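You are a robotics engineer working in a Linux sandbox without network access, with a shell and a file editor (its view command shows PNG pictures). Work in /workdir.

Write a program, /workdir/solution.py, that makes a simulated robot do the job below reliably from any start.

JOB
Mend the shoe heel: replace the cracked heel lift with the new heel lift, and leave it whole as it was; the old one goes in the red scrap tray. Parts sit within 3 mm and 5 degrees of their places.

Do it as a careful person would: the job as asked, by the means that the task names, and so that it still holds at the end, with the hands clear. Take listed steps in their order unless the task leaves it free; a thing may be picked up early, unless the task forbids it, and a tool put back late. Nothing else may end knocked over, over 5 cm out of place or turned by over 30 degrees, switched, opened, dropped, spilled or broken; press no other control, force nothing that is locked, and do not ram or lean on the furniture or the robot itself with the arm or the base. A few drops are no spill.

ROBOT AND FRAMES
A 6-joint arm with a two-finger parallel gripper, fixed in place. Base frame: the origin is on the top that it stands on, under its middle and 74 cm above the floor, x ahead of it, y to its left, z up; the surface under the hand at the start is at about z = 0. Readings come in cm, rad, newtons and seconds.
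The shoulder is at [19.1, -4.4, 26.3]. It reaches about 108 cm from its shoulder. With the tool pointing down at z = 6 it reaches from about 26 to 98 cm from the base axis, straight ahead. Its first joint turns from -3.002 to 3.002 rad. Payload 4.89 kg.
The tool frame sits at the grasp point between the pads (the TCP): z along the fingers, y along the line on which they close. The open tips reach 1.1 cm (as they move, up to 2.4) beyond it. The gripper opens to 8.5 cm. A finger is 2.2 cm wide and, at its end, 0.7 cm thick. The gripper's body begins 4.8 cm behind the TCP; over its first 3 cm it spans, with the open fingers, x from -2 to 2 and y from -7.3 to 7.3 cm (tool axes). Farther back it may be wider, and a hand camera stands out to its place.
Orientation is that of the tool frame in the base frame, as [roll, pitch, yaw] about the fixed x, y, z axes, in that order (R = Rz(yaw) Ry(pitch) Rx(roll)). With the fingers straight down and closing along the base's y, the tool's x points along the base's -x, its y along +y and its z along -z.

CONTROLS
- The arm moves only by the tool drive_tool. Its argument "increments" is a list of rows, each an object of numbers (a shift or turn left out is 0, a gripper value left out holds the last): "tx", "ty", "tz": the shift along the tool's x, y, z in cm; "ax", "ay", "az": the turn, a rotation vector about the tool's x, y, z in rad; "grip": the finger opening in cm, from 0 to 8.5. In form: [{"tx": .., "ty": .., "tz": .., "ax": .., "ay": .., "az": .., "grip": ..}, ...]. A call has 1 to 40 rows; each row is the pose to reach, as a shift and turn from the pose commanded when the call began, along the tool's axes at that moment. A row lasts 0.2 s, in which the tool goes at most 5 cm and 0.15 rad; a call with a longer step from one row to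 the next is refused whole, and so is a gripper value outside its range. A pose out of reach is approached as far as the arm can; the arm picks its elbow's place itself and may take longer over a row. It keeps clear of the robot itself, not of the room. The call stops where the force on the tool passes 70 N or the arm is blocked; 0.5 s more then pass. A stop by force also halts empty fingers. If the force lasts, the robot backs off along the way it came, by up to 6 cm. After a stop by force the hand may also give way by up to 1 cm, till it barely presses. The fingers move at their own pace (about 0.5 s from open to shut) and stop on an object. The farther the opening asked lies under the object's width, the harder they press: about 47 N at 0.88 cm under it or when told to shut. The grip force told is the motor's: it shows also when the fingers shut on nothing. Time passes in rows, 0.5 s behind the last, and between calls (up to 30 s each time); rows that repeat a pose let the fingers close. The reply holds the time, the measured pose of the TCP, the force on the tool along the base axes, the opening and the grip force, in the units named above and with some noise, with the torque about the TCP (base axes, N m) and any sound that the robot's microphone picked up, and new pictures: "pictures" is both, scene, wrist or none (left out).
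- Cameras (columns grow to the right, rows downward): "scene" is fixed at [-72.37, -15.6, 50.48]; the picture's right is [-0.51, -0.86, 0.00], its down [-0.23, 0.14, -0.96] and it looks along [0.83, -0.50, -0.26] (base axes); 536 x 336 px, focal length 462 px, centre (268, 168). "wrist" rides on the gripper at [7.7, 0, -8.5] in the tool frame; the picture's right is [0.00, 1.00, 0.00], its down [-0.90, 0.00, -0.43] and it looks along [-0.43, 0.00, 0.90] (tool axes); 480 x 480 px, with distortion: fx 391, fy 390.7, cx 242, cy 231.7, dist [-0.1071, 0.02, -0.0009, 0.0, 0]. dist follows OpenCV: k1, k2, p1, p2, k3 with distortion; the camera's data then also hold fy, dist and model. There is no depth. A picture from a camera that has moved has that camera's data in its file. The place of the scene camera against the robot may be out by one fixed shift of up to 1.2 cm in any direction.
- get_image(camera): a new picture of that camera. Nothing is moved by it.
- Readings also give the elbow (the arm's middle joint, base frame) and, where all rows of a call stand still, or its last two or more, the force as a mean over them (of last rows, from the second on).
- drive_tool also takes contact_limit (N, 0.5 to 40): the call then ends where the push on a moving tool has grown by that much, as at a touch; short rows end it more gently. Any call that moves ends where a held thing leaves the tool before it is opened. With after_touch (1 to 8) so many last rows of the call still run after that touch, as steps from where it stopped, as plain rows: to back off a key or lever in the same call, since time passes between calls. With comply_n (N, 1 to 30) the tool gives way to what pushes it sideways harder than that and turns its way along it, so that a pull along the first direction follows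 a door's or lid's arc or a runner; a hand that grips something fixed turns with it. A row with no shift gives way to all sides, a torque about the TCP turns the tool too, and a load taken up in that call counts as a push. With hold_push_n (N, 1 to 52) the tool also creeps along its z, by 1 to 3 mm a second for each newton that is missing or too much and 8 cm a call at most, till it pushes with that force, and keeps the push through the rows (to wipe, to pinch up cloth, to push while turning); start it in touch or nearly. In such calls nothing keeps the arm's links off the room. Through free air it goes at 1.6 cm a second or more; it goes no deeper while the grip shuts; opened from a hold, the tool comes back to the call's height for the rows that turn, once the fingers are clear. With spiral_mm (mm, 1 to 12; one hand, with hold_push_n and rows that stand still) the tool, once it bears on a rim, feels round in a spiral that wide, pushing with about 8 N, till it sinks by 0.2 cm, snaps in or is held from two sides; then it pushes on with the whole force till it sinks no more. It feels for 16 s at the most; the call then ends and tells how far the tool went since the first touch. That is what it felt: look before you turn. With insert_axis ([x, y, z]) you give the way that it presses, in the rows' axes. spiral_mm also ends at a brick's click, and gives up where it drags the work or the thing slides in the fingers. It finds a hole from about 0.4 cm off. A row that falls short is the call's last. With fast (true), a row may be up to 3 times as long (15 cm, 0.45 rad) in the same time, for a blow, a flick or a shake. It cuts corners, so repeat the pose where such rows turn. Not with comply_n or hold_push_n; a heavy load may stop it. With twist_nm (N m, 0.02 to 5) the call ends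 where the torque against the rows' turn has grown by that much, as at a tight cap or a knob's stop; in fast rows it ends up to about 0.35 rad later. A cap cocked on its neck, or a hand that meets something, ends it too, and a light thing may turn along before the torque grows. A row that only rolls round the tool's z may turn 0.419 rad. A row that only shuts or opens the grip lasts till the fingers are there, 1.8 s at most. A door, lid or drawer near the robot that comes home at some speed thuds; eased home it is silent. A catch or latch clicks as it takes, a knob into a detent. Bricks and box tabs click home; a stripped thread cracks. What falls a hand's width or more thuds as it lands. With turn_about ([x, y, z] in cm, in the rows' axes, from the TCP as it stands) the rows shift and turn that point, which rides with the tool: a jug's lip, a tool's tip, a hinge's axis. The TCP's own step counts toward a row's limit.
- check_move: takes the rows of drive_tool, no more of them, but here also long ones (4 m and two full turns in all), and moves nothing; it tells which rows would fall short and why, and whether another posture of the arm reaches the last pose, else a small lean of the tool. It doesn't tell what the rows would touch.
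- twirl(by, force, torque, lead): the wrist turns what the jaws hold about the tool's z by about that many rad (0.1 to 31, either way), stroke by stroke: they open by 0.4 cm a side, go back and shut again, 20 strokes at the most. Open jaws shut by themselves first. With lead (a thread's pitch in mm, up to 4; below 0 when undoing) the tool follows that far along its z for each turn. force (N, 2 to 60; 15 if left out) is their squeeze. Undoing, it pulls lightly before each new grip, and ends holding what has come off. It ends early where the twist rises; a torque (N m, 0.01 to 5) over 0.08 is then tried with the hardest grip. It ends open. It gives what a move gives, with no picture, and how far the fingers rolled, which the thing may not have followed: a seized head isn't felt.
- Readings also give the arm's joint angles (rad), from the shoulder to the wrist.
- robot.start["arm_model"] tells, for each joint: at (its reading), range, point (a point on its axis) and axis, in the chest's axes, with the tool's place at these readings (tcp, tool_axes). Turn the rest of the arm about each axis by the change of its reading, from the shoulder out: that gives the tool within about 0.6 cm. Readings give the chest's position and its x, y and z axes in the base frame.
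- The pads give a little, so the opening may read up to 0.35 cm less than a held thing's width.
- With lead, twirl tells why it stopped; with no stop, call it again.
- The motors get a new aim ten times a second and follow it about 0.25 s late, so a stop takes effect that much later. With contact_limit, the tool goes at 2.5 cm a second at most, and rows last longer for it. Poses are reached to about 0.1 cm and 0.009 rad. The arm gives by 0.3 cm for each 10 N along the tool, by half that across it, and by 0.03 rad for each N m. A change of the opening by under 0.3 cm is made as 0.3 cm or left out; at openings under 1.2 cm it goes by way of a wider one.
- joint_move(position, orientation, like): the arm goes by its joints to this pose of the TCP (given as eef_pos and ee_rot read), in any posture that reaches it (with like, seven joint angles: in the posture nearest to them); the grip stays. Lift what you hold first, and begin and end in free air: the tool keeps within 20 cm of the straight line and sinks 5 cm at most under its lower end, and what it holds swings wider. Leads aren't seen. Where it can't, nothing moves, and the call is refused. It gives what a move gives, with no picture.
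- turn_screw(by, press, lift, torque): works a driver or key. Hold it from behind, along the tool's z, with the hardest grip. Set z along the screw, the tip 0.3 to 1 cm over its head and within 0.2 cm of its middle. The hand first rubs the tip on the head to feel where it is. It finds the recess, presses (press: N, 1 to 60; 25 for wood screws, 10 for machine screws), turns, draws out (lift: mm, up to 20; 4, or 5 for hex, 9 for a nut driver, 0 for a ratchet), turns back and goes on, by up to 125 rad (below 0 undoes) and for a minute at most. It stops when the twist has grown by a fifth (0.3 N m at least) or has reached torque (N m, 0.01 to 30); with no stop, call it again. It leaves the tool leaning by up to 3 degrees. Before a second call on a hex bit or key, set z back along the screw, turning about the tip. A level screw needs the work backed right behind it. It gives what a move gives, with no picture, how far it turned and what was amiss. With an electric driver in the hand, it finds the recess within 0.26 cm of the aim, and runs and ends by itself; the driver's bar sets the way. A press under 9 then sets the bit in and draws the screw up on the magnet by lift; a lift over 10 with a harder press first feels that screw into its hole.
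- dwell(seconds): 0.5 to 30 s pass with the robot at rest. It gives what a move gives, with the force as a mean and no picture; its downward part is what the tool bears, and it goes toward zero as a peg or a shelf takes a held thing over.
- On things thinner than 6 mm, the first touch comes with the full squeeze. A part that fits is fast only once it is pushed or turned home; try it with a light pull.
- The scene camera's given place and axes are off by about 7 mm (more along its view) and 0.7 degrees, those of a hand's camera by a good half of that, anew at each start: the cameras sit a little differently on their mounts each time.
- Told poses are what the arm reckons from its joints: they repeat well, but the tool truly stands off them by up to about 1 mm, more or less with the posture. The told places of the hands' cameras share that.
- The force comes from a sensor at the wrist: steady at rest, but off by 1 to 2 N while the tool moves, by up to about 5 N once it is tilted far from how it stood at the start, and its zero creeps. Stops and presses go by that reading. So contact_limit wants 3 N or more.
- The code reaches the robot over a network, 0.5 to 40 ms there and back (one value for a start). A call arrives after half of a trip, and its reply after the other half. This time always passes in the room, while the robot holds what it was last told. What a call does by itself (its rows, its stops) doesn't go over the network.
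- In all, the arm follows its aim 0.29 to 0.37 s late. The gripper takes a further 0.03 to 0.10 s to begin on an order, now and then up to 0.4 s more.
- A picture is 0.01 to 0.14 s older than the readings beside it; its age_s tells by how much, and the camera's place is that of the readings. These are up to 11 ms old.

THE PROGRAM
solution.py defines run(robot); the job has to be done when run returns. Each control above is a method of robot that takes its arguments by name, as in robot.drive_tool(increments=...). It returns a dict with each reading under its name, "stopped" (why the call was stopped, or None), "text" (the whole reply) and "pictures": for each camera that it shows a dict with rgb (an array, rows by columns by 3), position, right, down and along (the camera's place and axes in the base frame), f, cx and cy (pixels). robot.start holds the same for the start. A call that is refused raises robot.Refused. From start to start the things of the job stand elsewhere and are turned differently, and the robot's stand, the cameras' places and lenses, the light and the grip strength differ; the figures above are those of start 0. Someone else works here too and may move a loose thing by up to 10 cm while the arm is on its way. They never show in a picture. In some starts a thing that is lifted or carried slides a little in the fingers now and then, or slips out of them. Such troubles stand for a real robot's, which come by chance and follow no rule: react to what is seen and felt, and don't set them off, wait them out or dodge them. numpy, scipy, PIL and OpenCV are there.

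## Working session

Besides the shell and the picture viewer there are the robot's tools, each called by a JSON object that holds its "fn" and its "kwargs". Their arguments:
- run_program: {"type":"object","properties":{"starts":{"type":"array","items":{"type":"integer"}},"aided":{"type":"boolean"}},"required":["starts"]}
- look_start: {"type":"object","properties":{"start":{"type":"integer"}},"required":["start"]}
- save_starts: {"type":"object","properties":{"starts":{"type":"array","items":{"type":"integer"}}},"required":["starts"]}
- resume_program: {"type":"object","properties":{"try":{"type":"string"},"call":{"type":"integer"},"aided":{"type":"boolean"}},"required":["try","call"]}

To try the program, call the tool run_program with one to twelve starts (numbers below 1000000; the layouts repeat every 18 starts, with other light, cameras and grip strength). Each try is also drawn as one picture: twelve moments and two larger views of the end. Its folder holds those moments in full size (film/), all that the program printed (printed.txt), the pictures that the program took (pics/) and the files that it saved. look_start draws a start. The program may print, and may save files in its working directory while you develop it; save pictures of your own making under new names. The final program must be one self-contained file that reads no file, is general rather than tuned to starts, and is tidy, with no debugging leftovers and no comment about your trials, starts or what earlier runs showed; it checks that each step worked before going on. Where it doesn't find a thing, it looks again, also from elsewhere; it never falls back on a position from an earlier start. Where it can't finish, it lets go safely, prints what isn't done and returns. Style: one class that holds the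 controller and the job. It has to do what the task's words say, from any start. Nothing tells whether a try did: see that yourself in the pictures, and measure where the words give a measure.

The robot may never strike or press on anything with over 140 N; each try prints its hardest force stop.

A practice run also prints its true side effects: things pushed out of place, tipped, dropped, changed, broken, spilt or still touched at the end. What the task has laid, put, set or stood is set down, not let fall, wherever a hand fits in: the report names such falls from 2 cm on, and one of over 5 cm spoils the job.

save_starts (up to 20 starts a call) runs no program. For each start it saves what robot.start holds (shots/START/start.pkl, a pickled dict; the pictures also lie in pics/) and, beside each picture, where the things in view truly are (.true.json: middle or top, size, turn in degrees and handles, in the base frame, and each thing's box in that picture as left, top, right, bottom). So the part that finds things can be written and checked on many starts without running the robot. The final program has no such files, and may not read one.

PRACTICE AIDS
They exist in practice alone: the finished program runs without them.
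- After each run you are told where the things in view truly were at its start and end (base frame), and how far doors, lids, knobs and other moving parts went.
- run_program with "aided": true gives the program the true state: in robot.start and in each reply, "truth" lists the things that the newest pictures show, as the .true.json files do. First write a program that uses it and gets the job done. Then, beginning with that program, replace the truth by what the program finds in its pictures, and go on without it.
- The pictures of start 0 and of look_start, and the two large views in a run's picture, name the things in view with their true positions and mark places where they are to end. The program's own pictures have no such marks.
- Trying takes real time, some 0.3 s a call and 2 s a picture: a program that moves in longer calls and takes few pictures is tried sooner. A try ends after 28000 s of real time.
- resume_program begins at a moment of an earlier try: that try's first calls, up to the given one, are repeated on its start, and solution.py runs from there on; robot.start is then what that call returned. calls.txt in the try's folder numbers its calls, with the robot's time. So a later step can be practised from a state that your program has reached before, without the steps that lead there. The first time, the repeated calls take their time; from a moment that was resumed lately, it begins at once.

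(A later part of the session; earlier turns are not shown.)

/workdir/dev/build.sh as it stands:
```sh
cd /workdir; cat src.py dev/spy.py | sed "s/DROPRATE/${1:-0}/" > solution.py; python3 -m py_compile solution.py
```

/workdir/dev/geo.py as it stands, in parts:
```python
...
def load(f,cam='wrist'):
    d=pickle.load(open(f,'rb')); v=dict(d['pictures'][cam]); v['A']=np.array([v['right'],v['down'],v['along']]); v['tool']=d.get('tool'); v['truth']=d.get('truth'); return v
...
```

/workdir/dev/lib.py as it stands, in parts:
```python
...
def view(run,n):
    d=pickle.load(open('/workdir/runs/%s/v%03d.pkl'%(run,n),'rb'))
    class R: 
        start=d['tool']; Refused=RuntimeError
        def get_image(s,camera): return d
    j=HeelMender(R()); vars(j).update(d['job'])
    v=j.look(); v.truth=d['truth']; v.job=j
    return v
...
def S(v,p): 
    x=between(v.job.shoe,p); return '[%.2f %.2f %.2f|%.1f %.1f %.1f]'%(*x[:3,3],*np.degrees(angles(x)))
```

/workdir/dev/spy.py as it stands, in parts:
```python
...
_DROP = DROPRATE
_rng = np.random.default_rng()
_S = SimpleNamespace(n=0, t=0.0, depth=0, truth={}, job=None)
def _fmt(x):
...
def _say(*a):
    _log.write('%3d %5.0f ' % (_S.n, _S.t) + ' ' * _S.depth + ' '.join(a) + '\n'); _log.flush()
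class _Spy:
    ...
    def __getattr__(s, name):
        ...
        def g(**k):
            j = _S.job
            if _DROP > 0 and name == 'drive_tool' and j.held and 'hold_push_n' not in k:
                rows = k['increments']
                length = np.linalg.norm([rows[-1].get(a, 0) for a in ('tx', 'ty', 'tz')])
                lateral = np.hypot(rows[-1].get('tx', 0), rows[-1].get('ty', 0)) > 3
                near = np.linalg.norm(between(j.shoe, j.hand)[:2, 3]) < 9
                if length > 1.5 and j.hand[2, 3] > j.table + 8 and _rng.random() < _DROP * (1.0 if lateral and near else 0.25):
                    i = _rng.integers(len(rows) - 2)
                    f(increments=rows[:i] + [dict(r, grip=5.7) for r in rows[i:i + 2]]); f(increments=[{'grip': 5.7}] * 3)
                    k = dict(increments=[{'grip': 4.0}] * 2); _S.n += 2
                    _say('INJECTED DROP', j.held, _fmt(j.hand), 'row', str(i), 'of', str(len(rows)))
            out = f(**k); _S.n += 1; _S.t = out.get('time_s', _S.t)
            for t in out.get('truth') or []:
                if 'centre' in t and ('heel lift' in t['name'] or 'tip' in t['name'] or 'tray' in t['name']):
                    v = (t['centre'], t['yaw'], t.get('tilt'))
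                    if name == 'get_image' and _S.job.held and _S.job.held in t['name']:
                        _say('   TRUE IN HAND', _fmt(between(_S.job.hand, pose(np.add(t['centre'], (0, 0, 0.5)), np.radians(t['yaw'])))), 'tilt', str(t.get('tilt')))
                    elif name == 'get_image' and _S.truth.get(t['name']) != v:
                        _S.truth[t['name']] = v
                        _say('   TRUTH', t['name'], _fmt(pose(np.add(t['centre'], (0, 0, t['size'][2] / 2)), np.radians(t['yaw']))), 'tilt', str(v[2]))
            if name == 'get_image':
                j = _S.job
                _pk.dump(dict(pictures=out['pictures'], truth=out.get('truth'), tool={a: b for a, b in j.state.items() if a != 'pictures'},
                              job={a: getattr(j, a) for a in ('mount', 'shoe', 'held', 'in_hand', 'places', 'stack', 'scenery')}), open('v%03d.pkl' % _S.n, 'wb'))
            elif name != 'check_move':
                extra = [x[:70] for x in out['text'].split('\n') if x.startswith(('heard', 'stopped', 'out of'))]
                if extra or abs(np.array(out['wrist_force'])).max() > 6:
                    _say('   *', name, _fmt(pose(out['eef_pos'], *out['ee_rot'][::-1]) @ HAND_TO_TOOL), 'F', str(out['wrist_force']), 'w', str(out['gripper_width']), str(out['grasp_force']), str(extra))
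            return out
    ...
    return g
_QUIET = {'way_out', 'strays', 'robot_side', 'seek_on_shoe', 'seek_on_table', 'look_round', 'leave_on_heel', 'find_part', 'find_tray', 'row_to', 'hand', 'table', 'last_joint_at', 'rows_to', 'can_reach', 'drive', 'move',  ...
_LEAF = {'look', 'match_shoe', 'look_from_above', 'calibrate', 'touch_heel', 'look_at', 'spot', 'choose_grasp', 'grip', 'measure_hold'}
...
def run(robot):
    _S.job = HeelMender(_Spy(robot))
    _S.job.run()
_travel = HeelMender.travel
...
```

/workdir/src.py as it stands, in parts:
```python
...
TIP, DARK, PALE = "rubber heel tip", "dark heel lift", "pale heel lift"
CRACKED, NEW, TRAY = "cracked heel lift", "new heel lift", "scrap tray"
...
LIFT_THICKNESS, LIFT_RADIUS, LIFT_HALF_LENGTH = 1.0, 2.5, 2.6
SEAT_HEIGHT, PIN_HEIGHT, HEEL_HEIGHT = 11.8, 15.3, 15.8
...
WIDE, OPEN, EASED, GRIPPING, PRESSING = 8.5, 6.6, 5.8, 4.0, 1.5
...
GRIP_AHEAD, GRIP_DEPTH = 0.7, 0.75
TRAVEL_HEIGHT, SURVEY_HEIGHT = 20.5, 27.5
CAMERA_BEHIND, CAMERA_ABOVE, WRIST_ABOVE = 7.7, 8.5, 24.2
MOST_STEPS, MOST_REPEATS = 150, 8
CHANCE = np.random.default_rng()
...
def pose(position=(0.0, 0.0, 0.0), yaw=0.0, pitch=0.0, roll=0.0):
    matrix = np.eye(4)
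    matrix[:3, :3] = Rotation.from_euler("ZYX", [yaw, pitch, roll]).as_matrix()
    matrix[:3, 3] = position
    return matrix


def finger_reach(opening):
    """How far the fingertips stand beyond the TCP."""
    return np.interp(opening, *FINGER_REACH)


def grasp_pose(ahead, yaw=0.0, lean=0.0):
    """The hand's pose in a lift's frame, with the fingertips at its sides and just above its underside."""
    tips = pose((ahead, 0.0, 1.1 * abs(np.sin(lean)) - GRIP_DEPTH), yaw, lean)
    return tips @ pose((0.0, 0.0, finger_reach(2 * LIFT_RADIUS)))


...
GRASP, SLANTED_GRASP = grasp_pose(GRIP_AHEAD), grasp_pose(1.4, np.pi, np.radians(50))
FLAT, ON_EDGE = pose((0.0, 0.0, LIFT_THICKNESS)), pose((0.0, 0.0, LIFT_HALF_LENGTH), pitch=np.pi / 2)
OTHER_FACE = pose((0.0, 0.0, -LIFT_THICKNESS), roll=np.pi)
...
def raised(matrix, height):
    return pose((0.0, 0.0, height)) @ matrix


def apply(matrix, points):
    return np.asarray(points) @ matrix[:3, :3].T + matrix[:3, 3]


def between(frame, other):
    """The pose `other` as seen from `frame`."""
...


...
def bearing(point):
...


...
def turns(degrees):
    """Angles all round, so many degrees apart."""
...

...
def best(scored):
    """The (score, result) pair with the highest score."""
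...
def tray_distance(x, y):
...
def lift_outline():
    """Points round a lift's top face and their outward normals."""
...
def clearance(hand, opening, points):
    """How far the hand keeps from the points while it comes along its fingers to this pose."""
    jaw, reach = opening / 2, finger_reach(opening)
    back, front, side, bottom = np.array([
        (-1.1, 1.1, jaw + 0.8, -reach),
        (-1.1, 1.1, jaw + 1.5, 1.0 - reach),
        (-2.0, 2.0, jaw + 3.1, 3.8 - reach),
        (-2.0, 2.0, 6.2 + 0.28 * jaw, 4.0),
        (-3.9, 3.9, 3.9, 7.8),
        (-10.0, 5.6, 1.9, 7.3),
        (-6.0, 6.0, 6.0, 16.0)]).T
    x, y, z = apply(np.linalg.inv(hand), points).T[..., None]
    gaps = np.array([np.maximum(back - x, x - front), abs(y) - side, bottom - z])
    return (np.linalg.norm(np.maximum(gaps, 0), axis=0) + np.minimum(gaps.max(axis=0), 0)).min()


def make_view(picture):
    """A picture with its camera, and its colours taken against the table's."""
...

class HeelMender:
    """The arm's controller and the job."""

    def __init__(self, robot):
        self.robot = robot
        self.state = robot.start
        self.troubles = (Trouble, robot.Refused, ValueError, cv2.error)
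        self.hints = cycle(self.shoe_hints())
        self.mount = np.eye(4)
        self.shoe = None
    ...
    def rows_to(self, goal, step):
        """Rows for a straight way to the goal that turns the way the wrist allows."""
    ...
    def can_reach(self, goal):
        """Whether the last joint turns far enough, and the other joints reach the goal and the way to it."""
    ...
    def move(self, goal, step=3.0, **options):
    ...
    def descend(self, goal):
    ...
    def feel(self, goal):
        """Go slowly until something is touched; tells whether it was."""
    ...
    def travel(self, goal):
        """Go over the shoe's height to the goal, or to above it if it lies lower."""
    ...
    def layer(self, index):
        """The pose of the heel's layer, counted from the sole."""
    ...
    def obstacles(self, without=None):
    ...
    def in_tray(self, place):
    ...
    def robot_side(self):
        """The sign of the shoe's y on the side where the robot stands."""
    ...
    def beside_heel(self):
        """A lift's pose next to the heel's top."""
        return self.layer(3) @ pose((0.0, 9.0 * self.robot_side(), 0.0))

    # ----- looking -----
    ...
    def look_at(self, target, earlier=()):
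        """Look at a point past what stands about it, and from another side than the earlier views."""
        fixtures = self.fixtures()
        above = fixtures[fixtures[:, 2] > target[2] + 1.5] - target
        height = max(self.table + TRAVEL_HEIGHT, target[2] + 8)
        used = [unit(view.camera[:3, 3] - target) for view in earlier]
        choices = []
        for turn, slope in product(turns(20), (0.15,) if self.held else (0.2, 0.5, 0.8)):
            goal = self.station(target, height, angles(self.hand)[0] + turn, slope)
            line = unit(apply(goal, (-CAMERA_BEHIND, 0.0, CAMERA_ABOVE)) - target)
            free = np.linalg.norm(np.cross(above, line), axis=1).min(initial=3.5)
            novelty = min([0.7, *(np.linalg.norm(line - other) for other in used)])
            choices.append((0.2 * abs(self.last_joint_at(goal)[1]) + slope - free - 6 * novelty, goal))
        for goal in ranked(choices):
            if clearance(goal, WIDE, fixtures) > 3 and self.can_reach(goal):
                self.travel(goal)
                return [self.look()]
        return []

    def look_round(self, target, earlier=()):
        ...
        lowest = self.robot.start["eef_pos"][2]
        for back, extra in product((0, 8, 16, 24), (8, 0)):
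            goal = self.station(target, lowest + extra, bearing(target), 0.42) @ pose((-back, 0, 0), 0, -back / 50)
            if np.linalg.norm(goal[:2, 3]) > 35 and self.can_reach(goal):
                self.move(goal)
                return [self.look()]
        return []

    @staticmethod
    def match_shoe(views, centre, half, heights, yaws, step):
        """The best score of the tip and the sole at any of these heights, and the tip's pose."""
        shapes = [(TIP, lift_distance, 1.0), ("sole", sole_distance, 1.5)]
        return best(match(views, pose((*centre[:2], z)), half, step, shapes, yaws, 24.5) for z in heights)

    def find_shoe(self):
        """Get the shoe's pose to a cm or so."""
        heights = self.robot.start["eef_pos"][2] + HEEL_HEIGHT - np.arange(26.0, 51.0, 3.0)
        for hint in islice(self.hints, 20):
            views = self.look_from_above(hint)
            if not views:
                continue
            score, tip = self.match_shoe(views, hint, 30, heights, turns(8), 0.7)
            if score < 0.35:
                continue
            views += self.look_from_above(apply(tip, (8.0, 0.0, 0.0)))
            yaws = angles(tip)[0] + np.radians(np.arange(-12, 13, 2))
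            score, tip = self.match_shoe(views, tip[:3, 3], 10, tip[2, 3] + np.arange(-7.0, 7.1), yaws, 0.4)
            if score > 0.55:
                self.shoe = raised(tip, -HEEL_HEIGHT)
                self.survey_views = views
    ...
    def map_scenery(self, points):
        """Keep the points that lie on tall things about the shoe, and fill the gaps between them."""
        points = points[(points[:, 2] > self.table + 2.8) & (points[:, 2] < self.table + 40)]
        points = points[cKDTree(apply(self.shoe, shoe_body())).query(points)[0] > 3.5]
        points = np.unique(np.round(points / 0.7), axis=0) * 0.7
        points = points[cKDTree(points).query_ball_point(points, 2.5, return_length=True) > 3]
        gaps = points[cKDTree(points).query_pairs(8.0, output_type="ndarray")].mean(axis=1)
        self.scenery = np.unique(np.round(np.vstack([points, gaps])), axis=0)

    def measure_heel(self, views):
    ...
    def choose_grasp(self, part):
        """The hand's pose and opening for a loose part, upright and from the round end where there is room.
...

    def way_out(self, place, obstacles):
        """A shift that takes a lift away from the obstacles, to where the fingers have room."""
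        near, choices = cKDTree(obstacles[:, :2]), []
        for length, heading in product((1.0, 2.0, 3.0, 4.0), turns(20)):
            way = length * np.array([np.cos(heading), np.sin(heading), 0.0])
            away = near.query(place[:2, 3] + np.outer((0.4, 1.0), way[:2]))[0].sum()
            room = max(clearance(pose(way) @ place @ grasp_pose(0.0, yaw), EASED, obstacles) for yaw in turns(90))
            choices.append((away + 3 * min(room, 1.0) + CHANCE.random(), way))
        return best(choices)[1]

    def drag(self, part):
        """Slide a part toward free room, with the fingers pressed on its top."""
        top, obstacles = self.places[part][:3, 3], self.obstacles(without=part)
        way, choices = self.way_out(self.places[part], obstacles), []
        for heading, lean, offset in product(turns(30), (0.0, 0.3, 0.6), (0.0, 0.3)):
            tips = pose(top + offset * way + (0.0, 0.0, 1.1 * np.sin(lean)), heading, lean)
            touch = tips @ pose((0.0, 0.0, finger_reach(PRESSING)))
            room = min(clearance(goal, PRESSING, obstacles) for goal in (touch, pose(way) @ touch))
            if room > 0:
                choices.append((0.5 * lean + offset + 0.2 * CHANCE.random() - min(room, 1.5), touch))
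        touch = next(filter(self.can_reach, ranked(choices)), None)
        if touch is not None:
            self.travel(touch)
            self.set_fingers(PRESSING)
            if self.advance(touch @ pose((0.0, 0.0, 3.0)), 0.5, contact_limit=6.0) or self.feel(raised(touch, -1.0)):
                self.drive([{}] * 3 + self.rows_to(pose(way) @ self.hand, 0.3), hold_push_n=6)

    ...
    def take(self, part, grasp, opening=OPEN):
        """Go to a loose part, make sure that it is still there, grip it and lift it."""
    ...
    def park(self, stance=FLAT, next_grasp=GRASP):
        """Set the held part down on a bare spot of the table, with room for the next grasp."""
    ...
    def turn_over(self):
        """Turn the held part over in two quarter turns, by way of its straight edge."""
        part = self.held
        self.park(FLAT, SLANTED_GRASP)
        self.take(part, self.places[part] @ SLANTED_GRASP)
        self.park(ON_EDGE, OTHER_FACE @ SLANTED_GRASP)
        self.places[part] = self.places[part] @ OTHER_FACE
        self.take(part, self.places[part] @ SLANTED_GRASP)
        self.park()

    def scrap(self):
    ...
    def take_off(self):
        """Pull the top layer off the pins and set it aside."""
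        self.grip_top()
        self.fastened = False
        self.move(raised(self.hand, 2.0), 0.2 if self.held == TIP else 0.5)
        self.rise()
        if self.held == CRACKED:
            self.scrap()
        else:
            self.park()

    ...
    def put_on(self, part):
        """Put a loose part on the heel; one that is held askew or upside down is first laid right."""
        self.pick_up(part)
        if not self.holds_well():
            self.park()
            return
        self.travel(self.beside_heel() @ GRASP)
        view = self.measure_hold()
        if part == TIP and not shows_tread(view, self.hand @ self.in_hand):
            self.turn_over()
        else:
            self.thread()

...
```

View /workdir/view/maps.png

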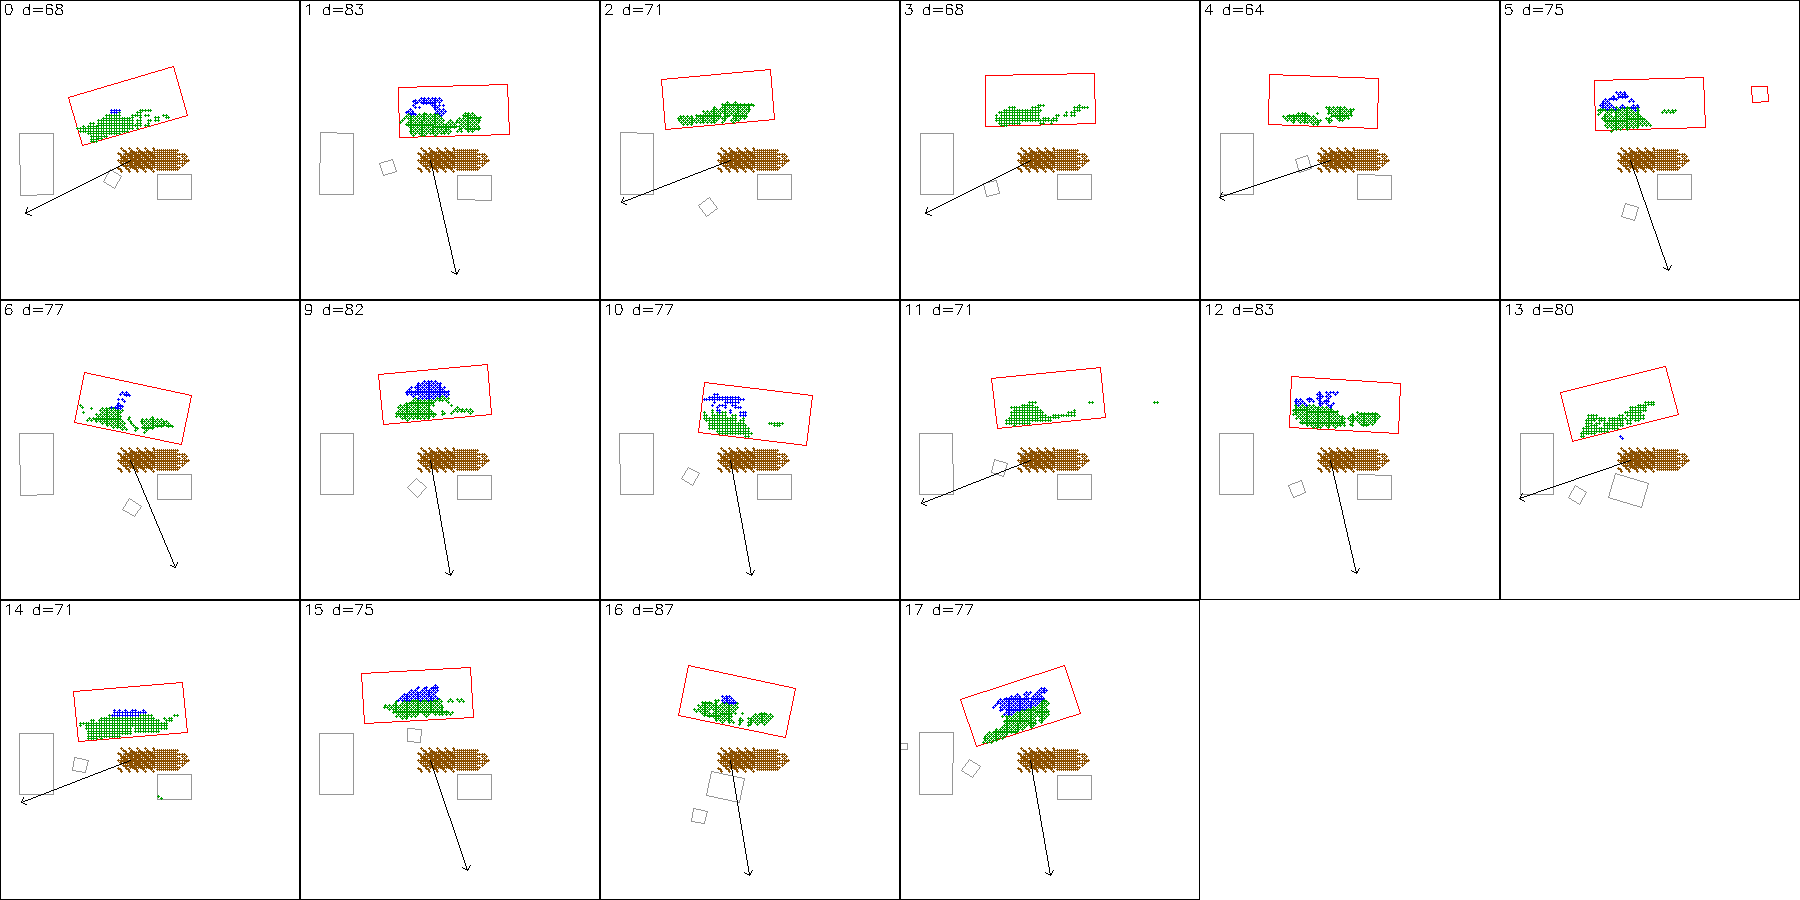

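```bash
cd /workdir; grep "INJ" runs/022_start55/log.txt; for r in runs/0*_start*; do if ! grep -q "INJECTED" $r/log.txt 2>/dev/null; then grep -H -E "left the tool|left the fingers|slipped" $r/log.txt 2>/dev/null | grep -v "take_off RAISED\|put_on RAISED" | cut -c1-200; fi; done | head -30; echo; grep -l "left the tool" runs/0*/log.txt | wc -l;  grep -H "left the tool" runs/01[6-9]*/log.txt runs/02*/log.txt | cut -c1-170 | head -20
```

```text
runs/010_start0/log.txt: 93   155     * drive_tool S[0.64 0.01 16.08|0.2 -0.1 0.2] F [0.6, -0.6, -0.2] w 4.04 0.1 ['stopped in row 6: the held thing left the tool; the commanded pose is ']
runs/010_start0/log.txt:119   183     * drive_tool S[0.83 -0.06 15.12|-0.1 -1.9 -0.4] F [-0.4, 0.1, 1.8] w 4.04 0.0 ['stopped in row 3: the held thing left the tool; the commanded pose is ']
runs/010_start0/log.txt:129   195     * drive_tool S[0.69 -0.07 15.11|1.4 -1.9 -0.2] F [-0.7, 0.3, 1.9] w 4.0 0.0 ['stopped in row 1: the held thing left the tool; the commanded pose is ']
runs/010_start0/log.txt:139   207     * drive_tool S[0.79 0.02 15.12|1.5 -1.3 -0.1] F [0.8, -0.3, 2.0] w 3.8 0.4 ['stopped in row 3: the held thing left the tool; the commanded pose is ']
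runs/010_start0/log.txt:149   218     * drive_tool S[0.79 -0.08 15.08|1.4 -1.5 -0.1] F [0.7, 0.1, -0.4] w 4.08 0.3 ['stopped in row 3: the held thing left the tool; the commanded pose is ']
runs/011_start0/log.txt: 54    78      * drive_tool S[-13.43 -0.03 7.56|-0.3 -0.5 -0.3] F [0.4, 0.3, -0.3] w 4.0 0.0 ['stopped in row 27: the held thing left the tool; the commanded pose is']
runs/011_start0/log.txt: 54    78  set_down RAISED Trouble('the rubber heel tip left the fingers')
runs/011_start0/log.txt: 54    78 park RAISED Trouble('the rubber heel tip left the fingers')
runs/011_start3/log.txt: 54    80      * drive_tool S[-11.39 0.07 4.07|0.3 -1.0 0.1] F [0.1, 0.0, 0.4] w 4.03 0.0 ['stopped in row 34: the held thing left the tool; the commanded pose is']
runs/011_start3/log.txt: 54    80  set_down RAISED Trouble('the rubber heel tip left the fingers')
runs/011_start3/log.txt: 54    80 park RAISED Trouble('the rubber heel tip left the fingers')
runs/012_start0/log.txt: 94   160     * drive_tool S[0.67 -0.01 20.47|-0.0 -0.1 0.1] F [0.3, 0.2, -0.6] w 4.04 0.0 ['stopped in row 5: the held thing left the tool; the commanded pose is ']
runs/012_start0/log.txt:136   222     * drive_tool S[-7.26 -7.93 11.33|58.2 0.3 -0.3] F [0.1, 0.7, -0.2] w 4.04 0.1 ['stopped in row 7: the held thing left the tool; the commanded pose is ']
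runs/012_start0/log.txt:136   222 pick_up RAISED Trouble('the new heel lift left the fingers')
runs/012_start0/log.txt:183   322     * drive_tool S[-17.31 -9.95 9.28|-0.2 -0.3 0.1] F [0.7, 0.8, -0.1] w 4.04 0.1 ['stopped in row 6: the held thing left the tool; the commanded pose is ']
runs/012_start0/log.txt:183   322 pick_up RAISED Trouble('the pale heel lift left the fingers')
runs/012_start0/log.txt:245   434     * drive_tool S[0.11 -0.00 18.64|-0.1 -0.1 0.2] F [0.9, 0.3, -0.4] w 1.48 0.1 ['stopped in row 4: the held thing left the tool; the commanded pose is ']
runs/012_start0/log.txt:245   434  touch_heel RAISED Trouble('the hand did not get where it should (stopped in row 4: the held thing left the tool; the commanded pose is now the measured one)')
runs/012_start0/log.txt:245   434 press_home RAISED Trouble('the hand did not get where it should (stopped in row 4: the held thing left the tool; the commanded pose is now the measured one)')
runs/012_start3/log.txt: 78   126     * drive_tool S[0.72 -0.05 17.19|0.2 0.1 0.0] F [0.1, 0.1, -0.3] w 4.03 0.1 ['stopped in row 7: the held thing left the tool; the commanded pose is ']
runs/012_start5/log.txt: 66   104      * drive_tool S[-11.19 -2.01 3.86|-0.5 0.4 -0.3] F [0.6, 0.1, 1.4] w 4.03 0.0 ['stopped in row 34: the held thing left the tool; the commanded pose is']
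runs/012_start5/log.txt: 66   104  set_down RAISED Trouble('the dark heel lift left the fingers')
runs/012_start5/log.txt: 66   104 park RAISED Trouble('the dark heel lift left the fingers')
runs/012_start5/log.txt:185   326     * drive_tool S[0.13 -0.01 18.64|0.2 0.1 0.0] F [0.7, 1.1, 0.0] w 1.49 0.0 ['stopped in row 4: the held thing left the tool; the commanded pose is ']
runs/012_start5/log.txt:185   326  touch_heel RAISED Trouble('the hand did not get where it should (stopped in row 4: the held thing left the tool; the commanded pose is now the measured one)')
runs/012_start5/log.txt:185   326 press_home RAISED Trouble('the hand did not get where it should (stopped in row 4: the held thing left the tool; the commanded pose is now the measured one)')
runs/014_start9/log.txt:123   210     * drive_tool S[-4.41 -11.15 7.85|-44.3 -0.1 -0.1] F [0.0, -0.5, 0.2] w 4.05 0.0 ['stopped in row 5: the held thing left the tool; the commanded pose is ']
runs/014_start9/log.txt:123   210 pick_up RAISED Trouble('the new heel lift left the fingers')
runs/016_start18/log.txt: 48    74    * drive_tool S[0.71 -0.08 19.22|-0.3 -0.1 -0.0] F [0.2, -0.2, 0.0] w 4.0 0.1 ['heard: pop', 'stopped in row 9: the held thing left the tool; the commanded pose is
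runs/016_start20/log.txt:121   176    * drive_tool S[0.71 -0.02 20.55|-0.2 -0.3 0.2] F [-0.6, 0.3, -0.4] w 4.03 0.0 ['stopped in row 5: the held thing left the tool; the commanded pose is ']

19
runs/016_start18/log.txt: 48    74    * drive_tool S[0.71 -0.08 19.22|-0.3 -0.1 -0.0] F [0.2, -0.2, 0.0] w 4.0 0.1 ['heard: pop', 'stopped in row 9: the held thing left t
runs/016_start20/log.txt:121   176    * drive_tool S[0.71 -0.02 20.55|-0.2 -0.3 0.2] F [-0.6, 0.3, -0.4] w 4.03 0.0 ['stopped in row 5: the held thing left the tool; the 
runs/016_start22/log.txt:148   236     * drive_tool S[-10.27 -1.65 20.48|17.1 -0.4 0.1] F [0.3, 0.4, -0.1] w 4.04 0.1 ['heard: thud', 'stopped in row 15: the held thing l
runs/016_start24/log.txt: 96   138    * drive_tool S[0.71 -0.08 17.20|0.3 0.1 -0.1] F [1.0, 0.1, -0.2] w 4.04 0.0 ['stopped in row 8: the held thing left the tool; the co
runs/017_start36/log.txt: 89   152       * drive_tool S[-17.28 -12.05 3.64|-0.0 0.1 0.0] F [0.1, 0.0, 0.3] w 4.05 0.1 ['stopped in row 5: the held thing left the tool; th
runs/018_start37/log.txt:232   464       * drive_tool S[-10.51 -12.06 12.80|179.8 50.2 -0.4] F [-2.6, -1.2, 0.2] w 3.88 0.1 ['stopped in row 12: the held thing left the t
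runs/020_start49/log.txt:402   691     * drive_tool S[0.04 -0.01 19.04|0.1 0.2 0.1] F [0.8, 0.2, -0.4] w 1.48 0.1 ['stopped in row 4: the held thing left the tool; the co
runs/020_start51/log.txt:386   702     * drive_tool S[0.12 -0.08 19.13|-0.5 0.4 0.1] F [-0.7, -0.5, -0.3] w 1.59 0.0 ['stopped in row 4: the held thing left the tool; the
runs/021_start47/log.txt:134   230       * drive_tool S[-11.97 -3.76 9.31|-106.2 -0.3 0.0] F [0.1, 0.2, -0.2] w 4.03 0.0 ['stopped in row 6: the held thing left the tool;
runs/021_start47/log.txt:188   332       * drive_tool S[-13.33 -14.00 14.16|-0.1 -0.2 -0.1] F [-0.1, 0.1, 0.0] w 4.03 0.1 ['heard: thud', 'stopped in row 9: the held thin
runs/022_start55/log.txt: 55    84       * drive_tool S[2.69 -12.05 5.39|-0.2 -0.0 0.0] F [0.8, 0.4, 0.5] w 4.0 0.1 ['stopped in row 31: the held thing left the tool; the
runs/022_start55/log.txt: 88   145     * drive_tool S[0.75 -0.02 20.55|0.1 -0.2 -0.3] F [0.0, 0.7, -0.4] w 4.03 0.1 ['stopped in row 5: the held thing left the tool; the 
runs/022_start57/log.txt: 64    98       * drive_tool S[-11.34 0.01 15.42|-0.3 -0.3 0.1] F [0.3, -0.4, 0.5] w 4.0 0.1 ['heard: thud', 'stopped in row 11: the held thing l
```

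```bash
cd /workdir; sed -n '505,508p;845,847p' runs/022_start57/calls.txt | cut -c1-330; awk '$1>=499 && $1<=716' runs/022_start57/log.txt | grep -v colour | cut -c1-150 | head; awk '$1>=839 && $1<=1573' runs/022_start57/log.txt | grep -v colour | cut -c1-150 | head -5
cat > /tmp/a.py <<'E'
import sys,time; sys.path.insert(0,'dev')
from lib import *
v=view('022_start55',124); j=v.job; j.missing=[]
top=j.shoe@pose((5.53,6.33,1.67)); obs=j.obstacles(without=PALE); rng=np.random.default_rng(0); out=[]
for i in range(6000):
    y,p,r=rng.uniform(-np.pi,np.pi),rng.uniform(-1,1),rng.uniform(-0.7,0.7); off=rng.uniform(-1.5,1.5,2)
    t=top@pose((*off,1.1*abs(np.sin(p))+1.4*abs(np.sin(r))),y,p,r)@pose((0,0,2.45))
    out.append((clearance(t,PRESSING,obs),np.degrees([y,p,r]).round(),off.round(1)))
for o in sorted(out,key=lambda o:-o[0])[:12]: print('%.2f'%o[0],o[1],o[2])
print(sum(o[0]>0 for o in out))
E
python3 /tmp/a.py
```

```text
505 900.1 s check_move
506 900.1 s check_move
507 900.2 s check_move
508 900.2 s check_move
845 1172.0 s check_move
846 1172.0 s check_move
847 1172.0 s check_move
499   890       TRUTH black rubber heel tip S[-17.87 -18.02 1.03|-89.9 -0.0 0.0] tilt 180
499   890    fit (view499) S[-18.00 -18.00 1.00|-90.0 -0.0 0.0] -> (1.00, S[-17.89 -18.14 1.00|-90.1 -0.0 0.0])
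501   895    grip(rubber heel tip, S[-17.89 -18.14 1.00|-90.1 -0.0 0.0]) -> None 
501   895    in_hand B[1.00 0.00 -1.16|180.0 50.1 0.0] hand S[-17.89 -17.89 2.51|89.6 50.1 -0.3]
502   900   park(B[0.00 0.00 2.60|0.0 90.0 0.0], B[-0.23 -0.00 -2.46|-180.0 -50.0 -180.0])
710   900   park RAISED Trouble('no free spot was found on the table')
710   900  turn_over RAISED Trouble('no free spot was found on the table')
710   900 put_on RAISED Trouble('no free spot was found on the table')
710   900 park()
716   908     TRUE IN HAND B[1.07 0.00 -1.13|-179.6 50.3 0.7] tilt 179
839  1162       TRUTH black rubber heel tip S[-11.99 3.99 1.03|0.1 -0.0 -0.0] tilt 180
839  1162    fit (view839) S[-12.00 4.00 1.00|0.0 -0.0 -0.0] -> (1.00, S[-11.87 3.99 1.00|-0.3 -0.0 -0.0])
841  1167    grip(rubber heel tip, S[-11.87 3.99 1.00|-0.3 -0.0 -0.0]) -> None 
841  1167    in_hand B[1.05 0.00 -1.17|180.0 50.4 0.0] hand S[-12.10 3.95 2.55|179.9 50.4 0.2]
842  1172   park(B[0.00 0.00 2.60|0.0 90.0 0.0], B[-0.23 -0.00 -2.46|-180.0 -50.0 -180.0])
-0.02 [85. 19.  5.] [-0.  -1.2]
-0.03 [-108.   -8.    1.] [-0.9  0.8]
-0.07 [-106.  -13.  -10.] [-0.4  0.6]
-0.08 [85. 11. -3.] [-0.4 -0.2]
-0.08 [-95. -15.   0.] [1.3 0. ]
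-0.13 [ 92.   7. -11.] [ 0.7 -0.2]
-0.14 [-107.  -11.   -9.] [-0.7  1.5]
-0.22 [82.  8. -6.] [ 0.6 -0.1]
-0.23 [-101.   -9.   -7.] [-1.4  0.1]
-0.24 [-115.   -6.   12.] [-0.3 -0.6]
-0.26 [79. 13.  1.] [-0.4 -0.1]
-0.26 [91. 11. -9.] [ 0.  -0.3]
0
```

```bash
cd /workdir; python3 - <<'E'
s=open('src.py').read()
def rep(a,b,n=1):
    global s
    assert s.count(a)==n,(a,s.count(a))
    s=s.replace(a,b)
rep('''    return (np.linalg.norm(np.maximum(gaps, 0), axis=0) + np.minimum(gaps.max(axis=0), 0)).min()
''','''    return (np.linalg.norm(np.maximum(gaps, 0), axis=0) + np.minimum(gaps.max(axis=0), 0)).min(initial=np.inf)
''')
rep('''class HeelMender:
''','''def sloping_wall(points, heights):
    """Where most points lie on one steep face, such as the leaflet's: that face continued, at these heights."""
    if len(points) < 20:
        return []
    middle = np.median(points, axis=0)
    fit = least_squares(lambda plane: (points - middle) @ (*plane[:2], -1) + plane[2], np.zeros(3), loss="cauchy")
    slope, rise = fit.x[:2], np.linalg.norm(fit.x[:2])
    if np.median(abs(fit.fun)) > 1.0 or rise < 0.7:
        return []
    face = pose(middle + (0.0, 0.0, fit.x[2]), bearing(slope))
    return [apply(face, (up / rise, along, up))
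            for up, along in product(heights - face[2, 3], np.arange(-50.0, 50.1, 2.0))]


class HeelMender:
''')
rep('''        """Keep the points that lie on tall things about the shoe, and fill the gaps between them."""''',
'''        """Keep the points on tall things about the shoe, fill the gaps, and wall off what lies behind them."""''')
rep('''        self.scenery = np.unique(np.round(np.vstack([points, gaps])), axis=0)
''','''        wall = sloping_wall(points, self.table + np.arange(12.0, 50.0, 2.0))
        self.scenery = np.unique(np.round(np.vstack([points, gaps, *wall])), axis=0)
''')
rep('''            if clearance(goal, WIDE, fixtures) > 3 and self.can_reach(goal):''',
'''            if clearance(goal, WIDE, self.scenery) > 4.5 and self.can_reach(goal):''')
rep('''        for heading, lean, offset in product(turns(30), (0.0, 0.3, 0.6), (0.0, 0.3)):
            tips = pose(top + offset * way + (0.0, 0.0, 1.1 * np.sin(lean)), heading, lean)
            touch = tips @ pose((0.0, 0.0, finger_reach(PRESSING)))
            room = min(clearance(goal, PRESSING, obstacles) for goal in (touch, pose(way) @ touch))
            if room > 0:
                choices.append((0.5 * lean + offset + 0.2 * CHANCE.random() - min(room, 1.5), touch))
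''','''        for x, y, heading, lean in CHANCE.uniform(-1, 1, (1500, 4)) * (1.0, 1.0, np.pi, 0.6):
            tips = pose(top + (x, y, 1.1 * abs(np.sin(lean))), heading, lean)
            touch = tips @ pose((0.0, 0.0, finger_reach(PRESSING)))
            room = min(clearance(goal, PRESSING, obstacles) for goal in (touch, pose(way) @ touch))
            if room > -0.6:
                choices.append((0.5 * abs(lean) + 0.3 * np.hypot(x, y) - min(room, 1.5), touch))
''')
rep("self.rows_to(pose(way) @ self.hand, 0.3), hold_push_n=6)","self.rows_to(pose(way) @ self.hand, 0.3), hold_push_n=6, contact_limit=20)")
# carrying low over the heel
rep('''        """A lift's pose next to the heel's top."""
        return self.layer(3) @ pose((0.0, 9.0 * self.robot_side(), 0.0))
''','''        """The hand's pose at the height of travel, on the open side of the heel."""
        return self.shoe @ pose((GRIP_AHEAD, 9.0 * self.robot_side(), TRAVEL_HEIGHT))

    def over_pins(self):
        """The hand's pose with the held part just above the pins."""
        return raised(self.shoe, PIN_HEIGHT + 0.8 + LIFT_THICKNESS) @ np.linalg.inv(self.in_hand)
''')
rep("self.travel(self.beside_heel() @ GRASP)","self.travel(self.beside_heel())",2)
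rep('''        self.move(raised(self.hand, 2.0), 0.2 if self.held == TIP else 0.5)
        self.rise()
''','''        self.move(self.over_pins(), 0.2 if self.held == TIP else 0.5)
        self.move(self.beside_heel())
''')
rep('''        self.travel(goal)
        self.descend(raised(goal, PIN_HEIGHT + 0.8 - SEAT_HEIGHT - len(self.stack) * LIFT_THICKNESS))
        self.feel(raised(goal, -0.5))
''','''        self.move(self.over_pins(), 1.5)
        self.feel(raised(goal, -0.5))
''')
rep('''        self.park(FLAT, SLANTED_GRASP)
        self.take(part, self.places[part] @ SLANTED_GRASP)
        self.park(ON_EDGE, OTHER_FACE @ SLANTED_GRASP)
        self.places[part] = self.places[part] @ OTHER_FACE
        self.take(part, self.places[part] @ SLANTED_GRASP)
        self.park()
''','''        for stance, face in ((FLAT, np.eye(4)), (ON_EDGE, OTHER_FACE)):
            self.park(stance, face @ SLANTED_GRASP)
            self.places[part] = self.places[part] @ face
            self.take(part, self.places[part] @ SLANTED_GRASP)
            self.travel(self.beside_heel())
        self.park()
''')
open('src.py','w').write(s)
d=open('dev/spy.py').read()
d=d.replace("_QUIET = {","_QUIET = {'over_pins', ")
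d=d.replace("            elif name != 'check_move':","            elif name == 'check_move':\n                if 'fall short' in out['text']: _say('check', out['text'].replace('\\n', ' ')[:260])\n            else:")
open('dev/spy.py','w').write(d)
E
cat > /tmp/a.py <<'E'
import sys,time,pickle; sys.path.insert(0,'dev')
from lib import *
seen=pickle.load(open('dev/layouts.pkl','rb'))
for lay,(r,things,job) in sorted(seen.items()):
    t=things['leaflet']; T=job['shoe'][2,3]
    w=np.array(sloping_wall(job['scenery'],T+np.arange(12.,50,2)))
    if not len(w): print(lay,'none'); continue
    m=pose((*t['centre'][:2],T),np.radians(t['yaw'])); l=apply(np.linalg.inv(m),w)
    out=[]
    for z in (12,20,26):
        q=l[(abs(l[:,2]-z)<0.1)&(abs(l[:,0])<21)]; out.append('%.1f..%.1f'%(q[:,1].min(),q[:,1].max()))
    print(lay,len(w),out)
v=view('022_start55',124); j=v.job; j.missing=[]; j.can_reach=lambda g: True
j.scenery=np.vstack([j.scenery,*sloping_wall(j.scenery,j.table+np.arange(12.,50,2))])
j.places[PALE]=j.shoe@pose((5.53,6.33,1.67),1.75,0.25)
for k in range(5):
    t=time.time()
    c=j.choose_grasp(PALE)
    if c: print('grasp',S(v,c[0]),c[1]); break
    obs=j.obstacles(without=PALE); way=j.way_out(j.places[PALE],obs)
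    def tr(g): print(' touch',S(v,g),'room %.2f %.2f'%(clearance(g,PRESSING,obs),clearance(pose(way)@g,PRESSING,obs))); raise Trouble
    j.travel=tr; j.way_out=lambda *a: way
    try: j.drag(PALE); print(' no touch')
    except Trouble: pass
    del j.way_out
    j.places[PALE]=pose(way)@j.places[PALE]; print(S(v,j.places[PALE]),'%.1fs'%(time.time()-t))
E
python3 /tmp/a.py
```

```text
0 969 ['-3.0..-2.7', '2.3..2.6', '6.3..6.6']
1 969 ['-3.1..-3.0', '1.8..1.9', '5.4..5.6']
2 969 ['-3.1..-1.9', '2.8..4.0', '7.2..8.4']
3 969 ['-2.7..-2.7', '2.7..2.8', '6.8..6.8']
4 969 ['-3.3..-2.3', '2.0..3.0', '6.0..6.9']
5 969 ['-3.2..-2.8', '1.7..2.2', '5.5..5.9']
6 969 ['-3.0..-2.8', '1.9..2.1', '5.5..5.8']
9 969 ['-3.0..-2.9', '1.8..2.0', '5.4..5.6']
10 969 ['-3.1..-3.0', '1.6..1.7', '5.2..5.3']
11 969 ['-3.0..-2.4', '2.4..3.0', '6.4..7.0']
12 969 ['-3.2..-2.9', '1.7..2.0', '5.4..5.7']
13 969 ['-3.0..-2.4', '2.6..3.2', '6.8..7.4']
14 969 ['-3.0..-2.9', '2.2..2.3', '6.1..6.3']
15 969 ['-3.4..-3.0', '1.3..1.8', '4.9..5.3']
16 969 ['-3.1..-2.7', '1.8..2.3', '5.6..6.0']
17 969 ['-3.4..-3.2', '1.5..1.7', '5.2..5.4']
 touch [5.94 7.01 4.31|82.5 13.4 -0.0] room -0.24 -0.16
[7.17 7.47 1.67|100.3 14.3 0.0] 2.9s
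 touch [7.53 6.95 4.33|76.3 15.8 -0.0] room -0.03 0.14
[4.27 6.71 1.67|100.3 14.3 0.0] 3.1s
 touch [4.00 7.23 4.28|96.4 10.6 -0.0] room -0.39 -0.31
[0.29 7.08 1.67|100.3 14.3 0.0] 2.7s
 touch [0.58 7.36 4.28|114.1 10.3 0.0] room -0.37 -0.34
[1.26 7.33 1.67|100.3 14.3 0.0] 2.5s
 touch [1.22 6.61 4.32|98.9 14.5 -0.0] room -0.04 -0.13
[0.29 7.08 1.67|100.3 14.3 0.0] 2.6s
```

```bash
cd /workdir; python3 - <<'E'
s=open('src.py').read()
def rep(a,b,n=1):
    global s
    assert s.count(a)==n,(a,s.count(a))
    s=s.replace(a,b)
a=s.index("    def way_out"); b=s.index("    def drag")
s=s[:a]+'''    @staticmethod
    def way_out(place, obstacles):
        """A shift of up to 5 cm that takes a lift between low obstacles toward where the fingers have room."""
        near, choices = cKDTree(obstacles[obstacles[:, 2] < place[2, 3] + 3, :2]), []
        for length, heading in product((1.0, 2.0, 3.5, 6.0, 9.0, 13.0), turns(15)):
            way = np.array([np.cos(heading), np.sin(heading), 0.0])
            free = near.query(place[:2, 3] + np.outer(np.linspace(0.8, length, 8), way[:2]))[0].clip(max=3.0)
            ending = pose(length * way) @ place
            room = max(clearance(ending @ grasp_pose(0.0, yaw), EASED, obstacles) for yaw in turns(90))
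            score = free.mean() + free.min() + 3 * min(room, 0.8) - 0.1 * length + 0.5 * CHANCE.random()
            choices.append((score, min(length, 5.0) * way))
        return best(choices)[1]

'''+s[b:]
open('src.py','w').write(s)
E
cat > /tmp/a.py <<'E'
import sys,time,pickle; sys.path.insert(0,'dev')
from lib import *
def sim(j,v,part,p,show=False):
    j.places[part]=p; path=[]
    for k in range(6):
        if j.choose_grasp(part): return k,path
        way=j.way_out(j.places[part],j.obstacles(without=part))
        j.places[part]=pose(way)@j.places[part]; path.append(tuple(between(j.shoe,j.places[part])[:2,3].round(0).tolist()))
    return 9,path
rng=np.random.default_rng(0)
v=view('022_start55',124); j=v.job; j.missing=[]; j.can_reach=lambda g: True
j.scenery=np.vstack([j.scenery,*sloping_wall(j.scenery,j.table+np.arange(12.,50,2))])
for p in [(5.5,6.3,1.67,100,14),(2,7,1,30,0),(8,7,1,0,0),(12,6,1,60,0),(6,-3.5,2.2,20,0),(7,2.5,2.2,20,0),(-2,3,2.2,45,0),(13,0,1,45,0),(12,-3,1,0,0)]:
    print(p,sim(j,v,PALE,j.shoe@pose(p[:3],*np.radians(p[3:]))))
v=view('021_start49',491); j=v.job; j.missing=[]; j.can_reach=lambda g: True; tray=j.places[TRAY]; h=Counter()
for i in range(50):
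    while True:
        p=pose((rng.uniform(-4,4),rng.uniform(-2,2),-1.0),rng.uniform(0,6.3))
        if tray_distance(*apply(p,lift_outline()[0]).T[:2]).max()<-0.6: break
    k,path=sim(j,v,CRACKED,tray@p); h[k,bool(j.in_tray(j.places[CRACKED]))]+=1
print(h)
E
time python3 /tmp/a.py
```

```text
(5.5, 6.3, 1.67, 100, 14) (4, [(6.0, 7.0), (4.0, 7.0), (-1.0, 6.0), (-6.0, 6.0)])
(2, 7, 1, 30, 0) (2, [(-3.0, 7.0), (-8.0, 7.0)])
(8, 7, 1, 0, 0) (3, [(3.0, 7.0), (-2.0, 7.0), (-7.0, 7.0)])
(12, 6, 1, 60, 0) (2, [(17.0, 7.0), (22.0, 7.0)])
(6, -3.5, 2.2, 20, 0) (1, [(2.0, -7.0)])
(7, 2.5, 2.2, 20, 0) (2, [(6.0, -2.0), (2.0, -6.0)])
(-2, 3, 2.2, 45, 0) (1, [(-7.0, 2.0)])
(13, 0, 1, 45, 0) (2, [(17.0, 2.0), (22.0, 5.0)])
(12, -3, 1, 0, 0) (2, [(9.0, -7.0), (8.0, -12.0)])
Counter({(0, True): 30, (1, True): 20})
real	0m19.543s
user	0m19.654s
sys	0m0.048s
```

```bash
cd /workdir; python3 - <<'E'
d=open('dev/spy.py').read()
d=d.replace('''    _S.job = HeelMender(_Spy(robot))
''','''    _S.job = j = HeelMender(_Spy(robot)) if not _RESUME else _resumed(robot)
''')
d=d.replace("_rng = np.random.default_rng()","_rng = np.random.default_rng()\n_RESUME = 'RESUMEFROM'.split()")
d+='''
def _resumed(robot):
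    import glob
    HeelMender.shoe_hints = lambda s: []
    j = _S.job = HeelMender(_Spy(robot)); folder = '/workdir/runs/' + _RESUME[0]
    d = _pk.load(open(folder + '/v%03d.pkl' % int(_RESUME[1]), 'rb')); vars(j).update(d['job'])
    for f in sorted(glob.glob(folder + '/v*.pkl')):
        e = _pk.load(open(f, 'rb'))
        if len(e['job']['scenery']): break
        v = make_view(e['pictures']['wrist']); v.camera = v.told @ j.mount; v.clear[262:, :] *= abs(np.arange(480) - 240) < 105; v.n = 0
        j.survey_views.append(v)
    if len(j.scenery) < 950: j.scenery = np.vstack([j.scenery, *sloping_wall(j.scenery, j.table + np.arange(12.0, 50.0, 2.0))])
    j.surveyed = True; j.missing = [globals()[n] for n in _RESUME[2:]]; j.scrapped = CRACKED in j.places and j.in_tray(j.places[CRACKED])
    return j
'''
open('dev/spy.py','w').write(d)
open('dev/build.sh','w').write('cd /workdir; cat src.py dev/spy.py | sed "s/DROPRATE/${1:-0}/; s/RESUMEFROM/${2:-}/" > solution.py; python3 -m py_compile solution.py\n')
s=open('src.py').read()
s=s.replace("MOST_STEPS, MOST_REPEATS = 150, 8","MOST_STEPS, MOST_REPEATS = 200, 12")
open('src.py','w').write(s)
E
ls runs/022_start55/v* | tr '\n' ' ' | sed 's/runs.022_start55.//g'; sed -n '86,92p' runs/022_start55/calls.txt | cut -c1-80;  sed -n '90,96p' runs/022_start54/calls.txt | cut -c1-80; sh dev/build.sh 0 "022_start55 124 PALE"
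```

```text
v004.pkl v007.pkl v010.pkl v013.pkl v016.pkl v019.pkl v022.pkl v025.pkl v033.pkl v037.pkl v040.pkl v043.pkl v046.pkl v054.pkl v060.pkl v063.pkl v066.pkl v069.pkl v077.pkl v084.pkl v092.pkl v095.pkl v098.pkl v101.pkl v104.pkl v107.pkl v110.pkl v115.pkl v118.pkl v121.pkl v124.pkl v128.pkl v132.pkl v135.pkl v139.pkl v143.pkl v146.pkl v150.pkl v154.pkl v157.pkl v161.pkl v164.pkl v167.pkl v171.pkl v175.pkl v178.pkl v182.pkl v186.pkl v189.pkl v193.pkl v197.pkl v200.pkl 86 141.6 s drive_tool
87 143.6 s drive_tool
88 145.0 s drive_tool
89 146.6 s drive_tool
90 146.7 s check_move
91 148.3 s drive_tool
92 148.3 s get_image
90 150.2 s drive_tool
91 151.4 s drive_tool
92 152.7 s drive_tool
93 154.2 s drive_tool
94 154.3 s check_move
95 155.6 s drive_tool
96 155.6 s get_image
```

{"fn": "resume_program", "kwargs": {"try": "022_start55", "call": 124, "aided": true}}

```text
start 55: the program ran to its end; ended at 473 s after 383 calls; force stops 0; side effects: none; picture: runs/023_start55/film.png
truly, at the start (base frame, cm): new heel lift middle [80.1, -30.2, 14.5], turned -119.0 degrees; pale heel lift middle [70.7, -43.7, 27.3], turned -135.0 degrees; dark heel lift middle [70.7, -43.7, 28.3], turned -135.0 degrees; black rubber heel tip middle [70.7, -43.7, 29.3], turned -135.0 degrees; cracked heel lift middle [70.7, -43.7, 26.3], turned -135.0 degrees; heel scrap top [51.2, -48.4, 14.4], turned -135.0 degrees; red scrap tray middle [51.2, -48.4, 15.2], turned -135.0 degrees
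truly, at the end (base frame, cm): new heel lift middle [80.1, -30.2, 14.5], turned -119.0 degrees; pale heel lift middle [71.2, -52.0, 15.3], turned -34.0 degrees; dark heel lift middle [67.9, -29.5, 14.5], turned -135.0 degrees; black rubber heel tip middle [60.3, -36.4, 14.5], turned -133.0 degrees; cracked heel lift middle [70.7, -43.6, 26.3], turned -133.0 degrees; heel scrap top [51.2, -48.4, 14.4], turned -135.0 degrees; leaflet middle [77.7, -63.4, 27.3], turned -133.0 degrees; red scrap tray middle [51.2, -48.4, 15.2], turned -135.0 degrees; letter s type middle [95.0, -21.1, 16.0], turned -135.0 degrees; letter e type middle [91.2, -17.2, 16.0], turned -135.0 degrees; letter o type middle [87.4, -13.4, 16.0], turned -135.0 degrees
Setback: the pale heel lift could not be gripped where it lay.
Setback: the pale heel lift could not be gripped where it lay.
Setback: the pale heel lift could not be gripped where it lay.
Setback: the pale heel lift could not be gripped where it lay.
Setback: the pale heel lift could not be gripped where it lay.
Setback: the pale heel lift could not be gripped where it lay.
Setback: the pale heel lift could not be gripped where it lay.
Setback: the pale heel lift could not be gripped where it lay.
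Setback: the pale heel lift could not be gripped where it lay.
Setback: the pale heel lift could not be gripped where it lay.
Setback: the pale heel lift could not be gripped where it lay.
Setback: the pale heel lift could not be gripped where it lay.
Not done: putting the cracked heel lift in the scrap tray.
Not done: building the heel on the new heel lift.
Not done: pressing the rubber heel tip home and checking the heel.
```

```bash
cd /workdir; grep -vE "colour|look_at|spot\(|examine|sight|locate|pick_up|rest" runs/023_start55/log.txt | head -16 | cut -c1-330; grep -c check runs/023_start55/log.txt
```

```text
  4   198      TRUTH new heel lift S[-16.16 -2.88 0.93|15.7 0.0 -0.0] tilt 0
  4   198      TRUTH pale heel lift S[5.60 6.12 1.73|100.7 0.0 -0.0] tilt 15
  4   198      TRUTH dark heel lift S[-8.08 -12.04 0.94|-0.3 -0.0 -0.0] tilt 0
  4   198      TRUTH black rubber heel tip S[2.17 -12.60 0.94|1.7 -0.0 -0.0] tilt 0
  4   198      TRUTH cracked heel lift S[-0.03 -0.14 12.74|1.7 -0.0 -0.0] tilt 0
  4   198      TRUTH red scrap tray S[17.10 -10.63 2.34|-0.3 -0.0 -0.0] tilt 0
 29   234   check would fall short: row 1 (row 1: joint 3 at its end (1 is at the shoulder); short by 1.1 cm and 0.017 rad; no clear posture reaches the last pose from here; it does with the tool turned by [-0.07, -0.244, 0.0] rad about the base axes)
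 35   243 place S[5.47 6.47 1.69|99.6 24.1 -1.3] ['cracked heel lift']
 35   243  choose_grasp(pale heel lift) -> None 
 35   243  drag(pale heel lift)
 36   243   check would fall short: row 1, 2 (row 1: joint 3 at its end (1 is at the shoulder); short by 4.0 cm and 0.157 rad; another posture of the arm reaches the last pose)
 37   243   check would fall short: row 1, 2 (row 1: joint 3 at its end (1 is at the shoulder); short by 5.7 cm and 0.244 rad; no clear posture reaches the last pose from here; it does with the tool turned by [0.017, -0.506, -0.14] rad about the base axes)
 38   243   check would fall short: row 1, 2 (row 1: joint 3 at its end (1 is at the shoulder); short by 3.5 cm and 0.157 rad; another posture of the arm reaches the last pose)
 39   243   check would fall short: row 1, 2 (row 1: joint 3 at its end (1 is at the shoulder); short by 5.5 cm and 0.262 rad; no clear posture reaches the last pose from here; it does with the tool turned by [0.0, -0.506, -0.157] rad about the base axes)
 40   243   check would fall short: row 1, 2 (row 1: joint 3 at its end (1 is at the shoulder); short by 3.1 cm and 0.14 rad; another posture of the arm reaches the last pose)
 41   243   check would fall short: row 1, 2 (row 1: joint 3 at its end (1 is at the shoulder); short by 6.0 cm and 0.279 rad; no clear posture reaches the last pose from here; it does with the tool turned by [0.0, -0.506, -0.157] rad about the base axes)
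239
```

```bash
cd /workdir; sh dev/build.sh 0 "022_start54 96 DARK"
```

```text
(no output)
```

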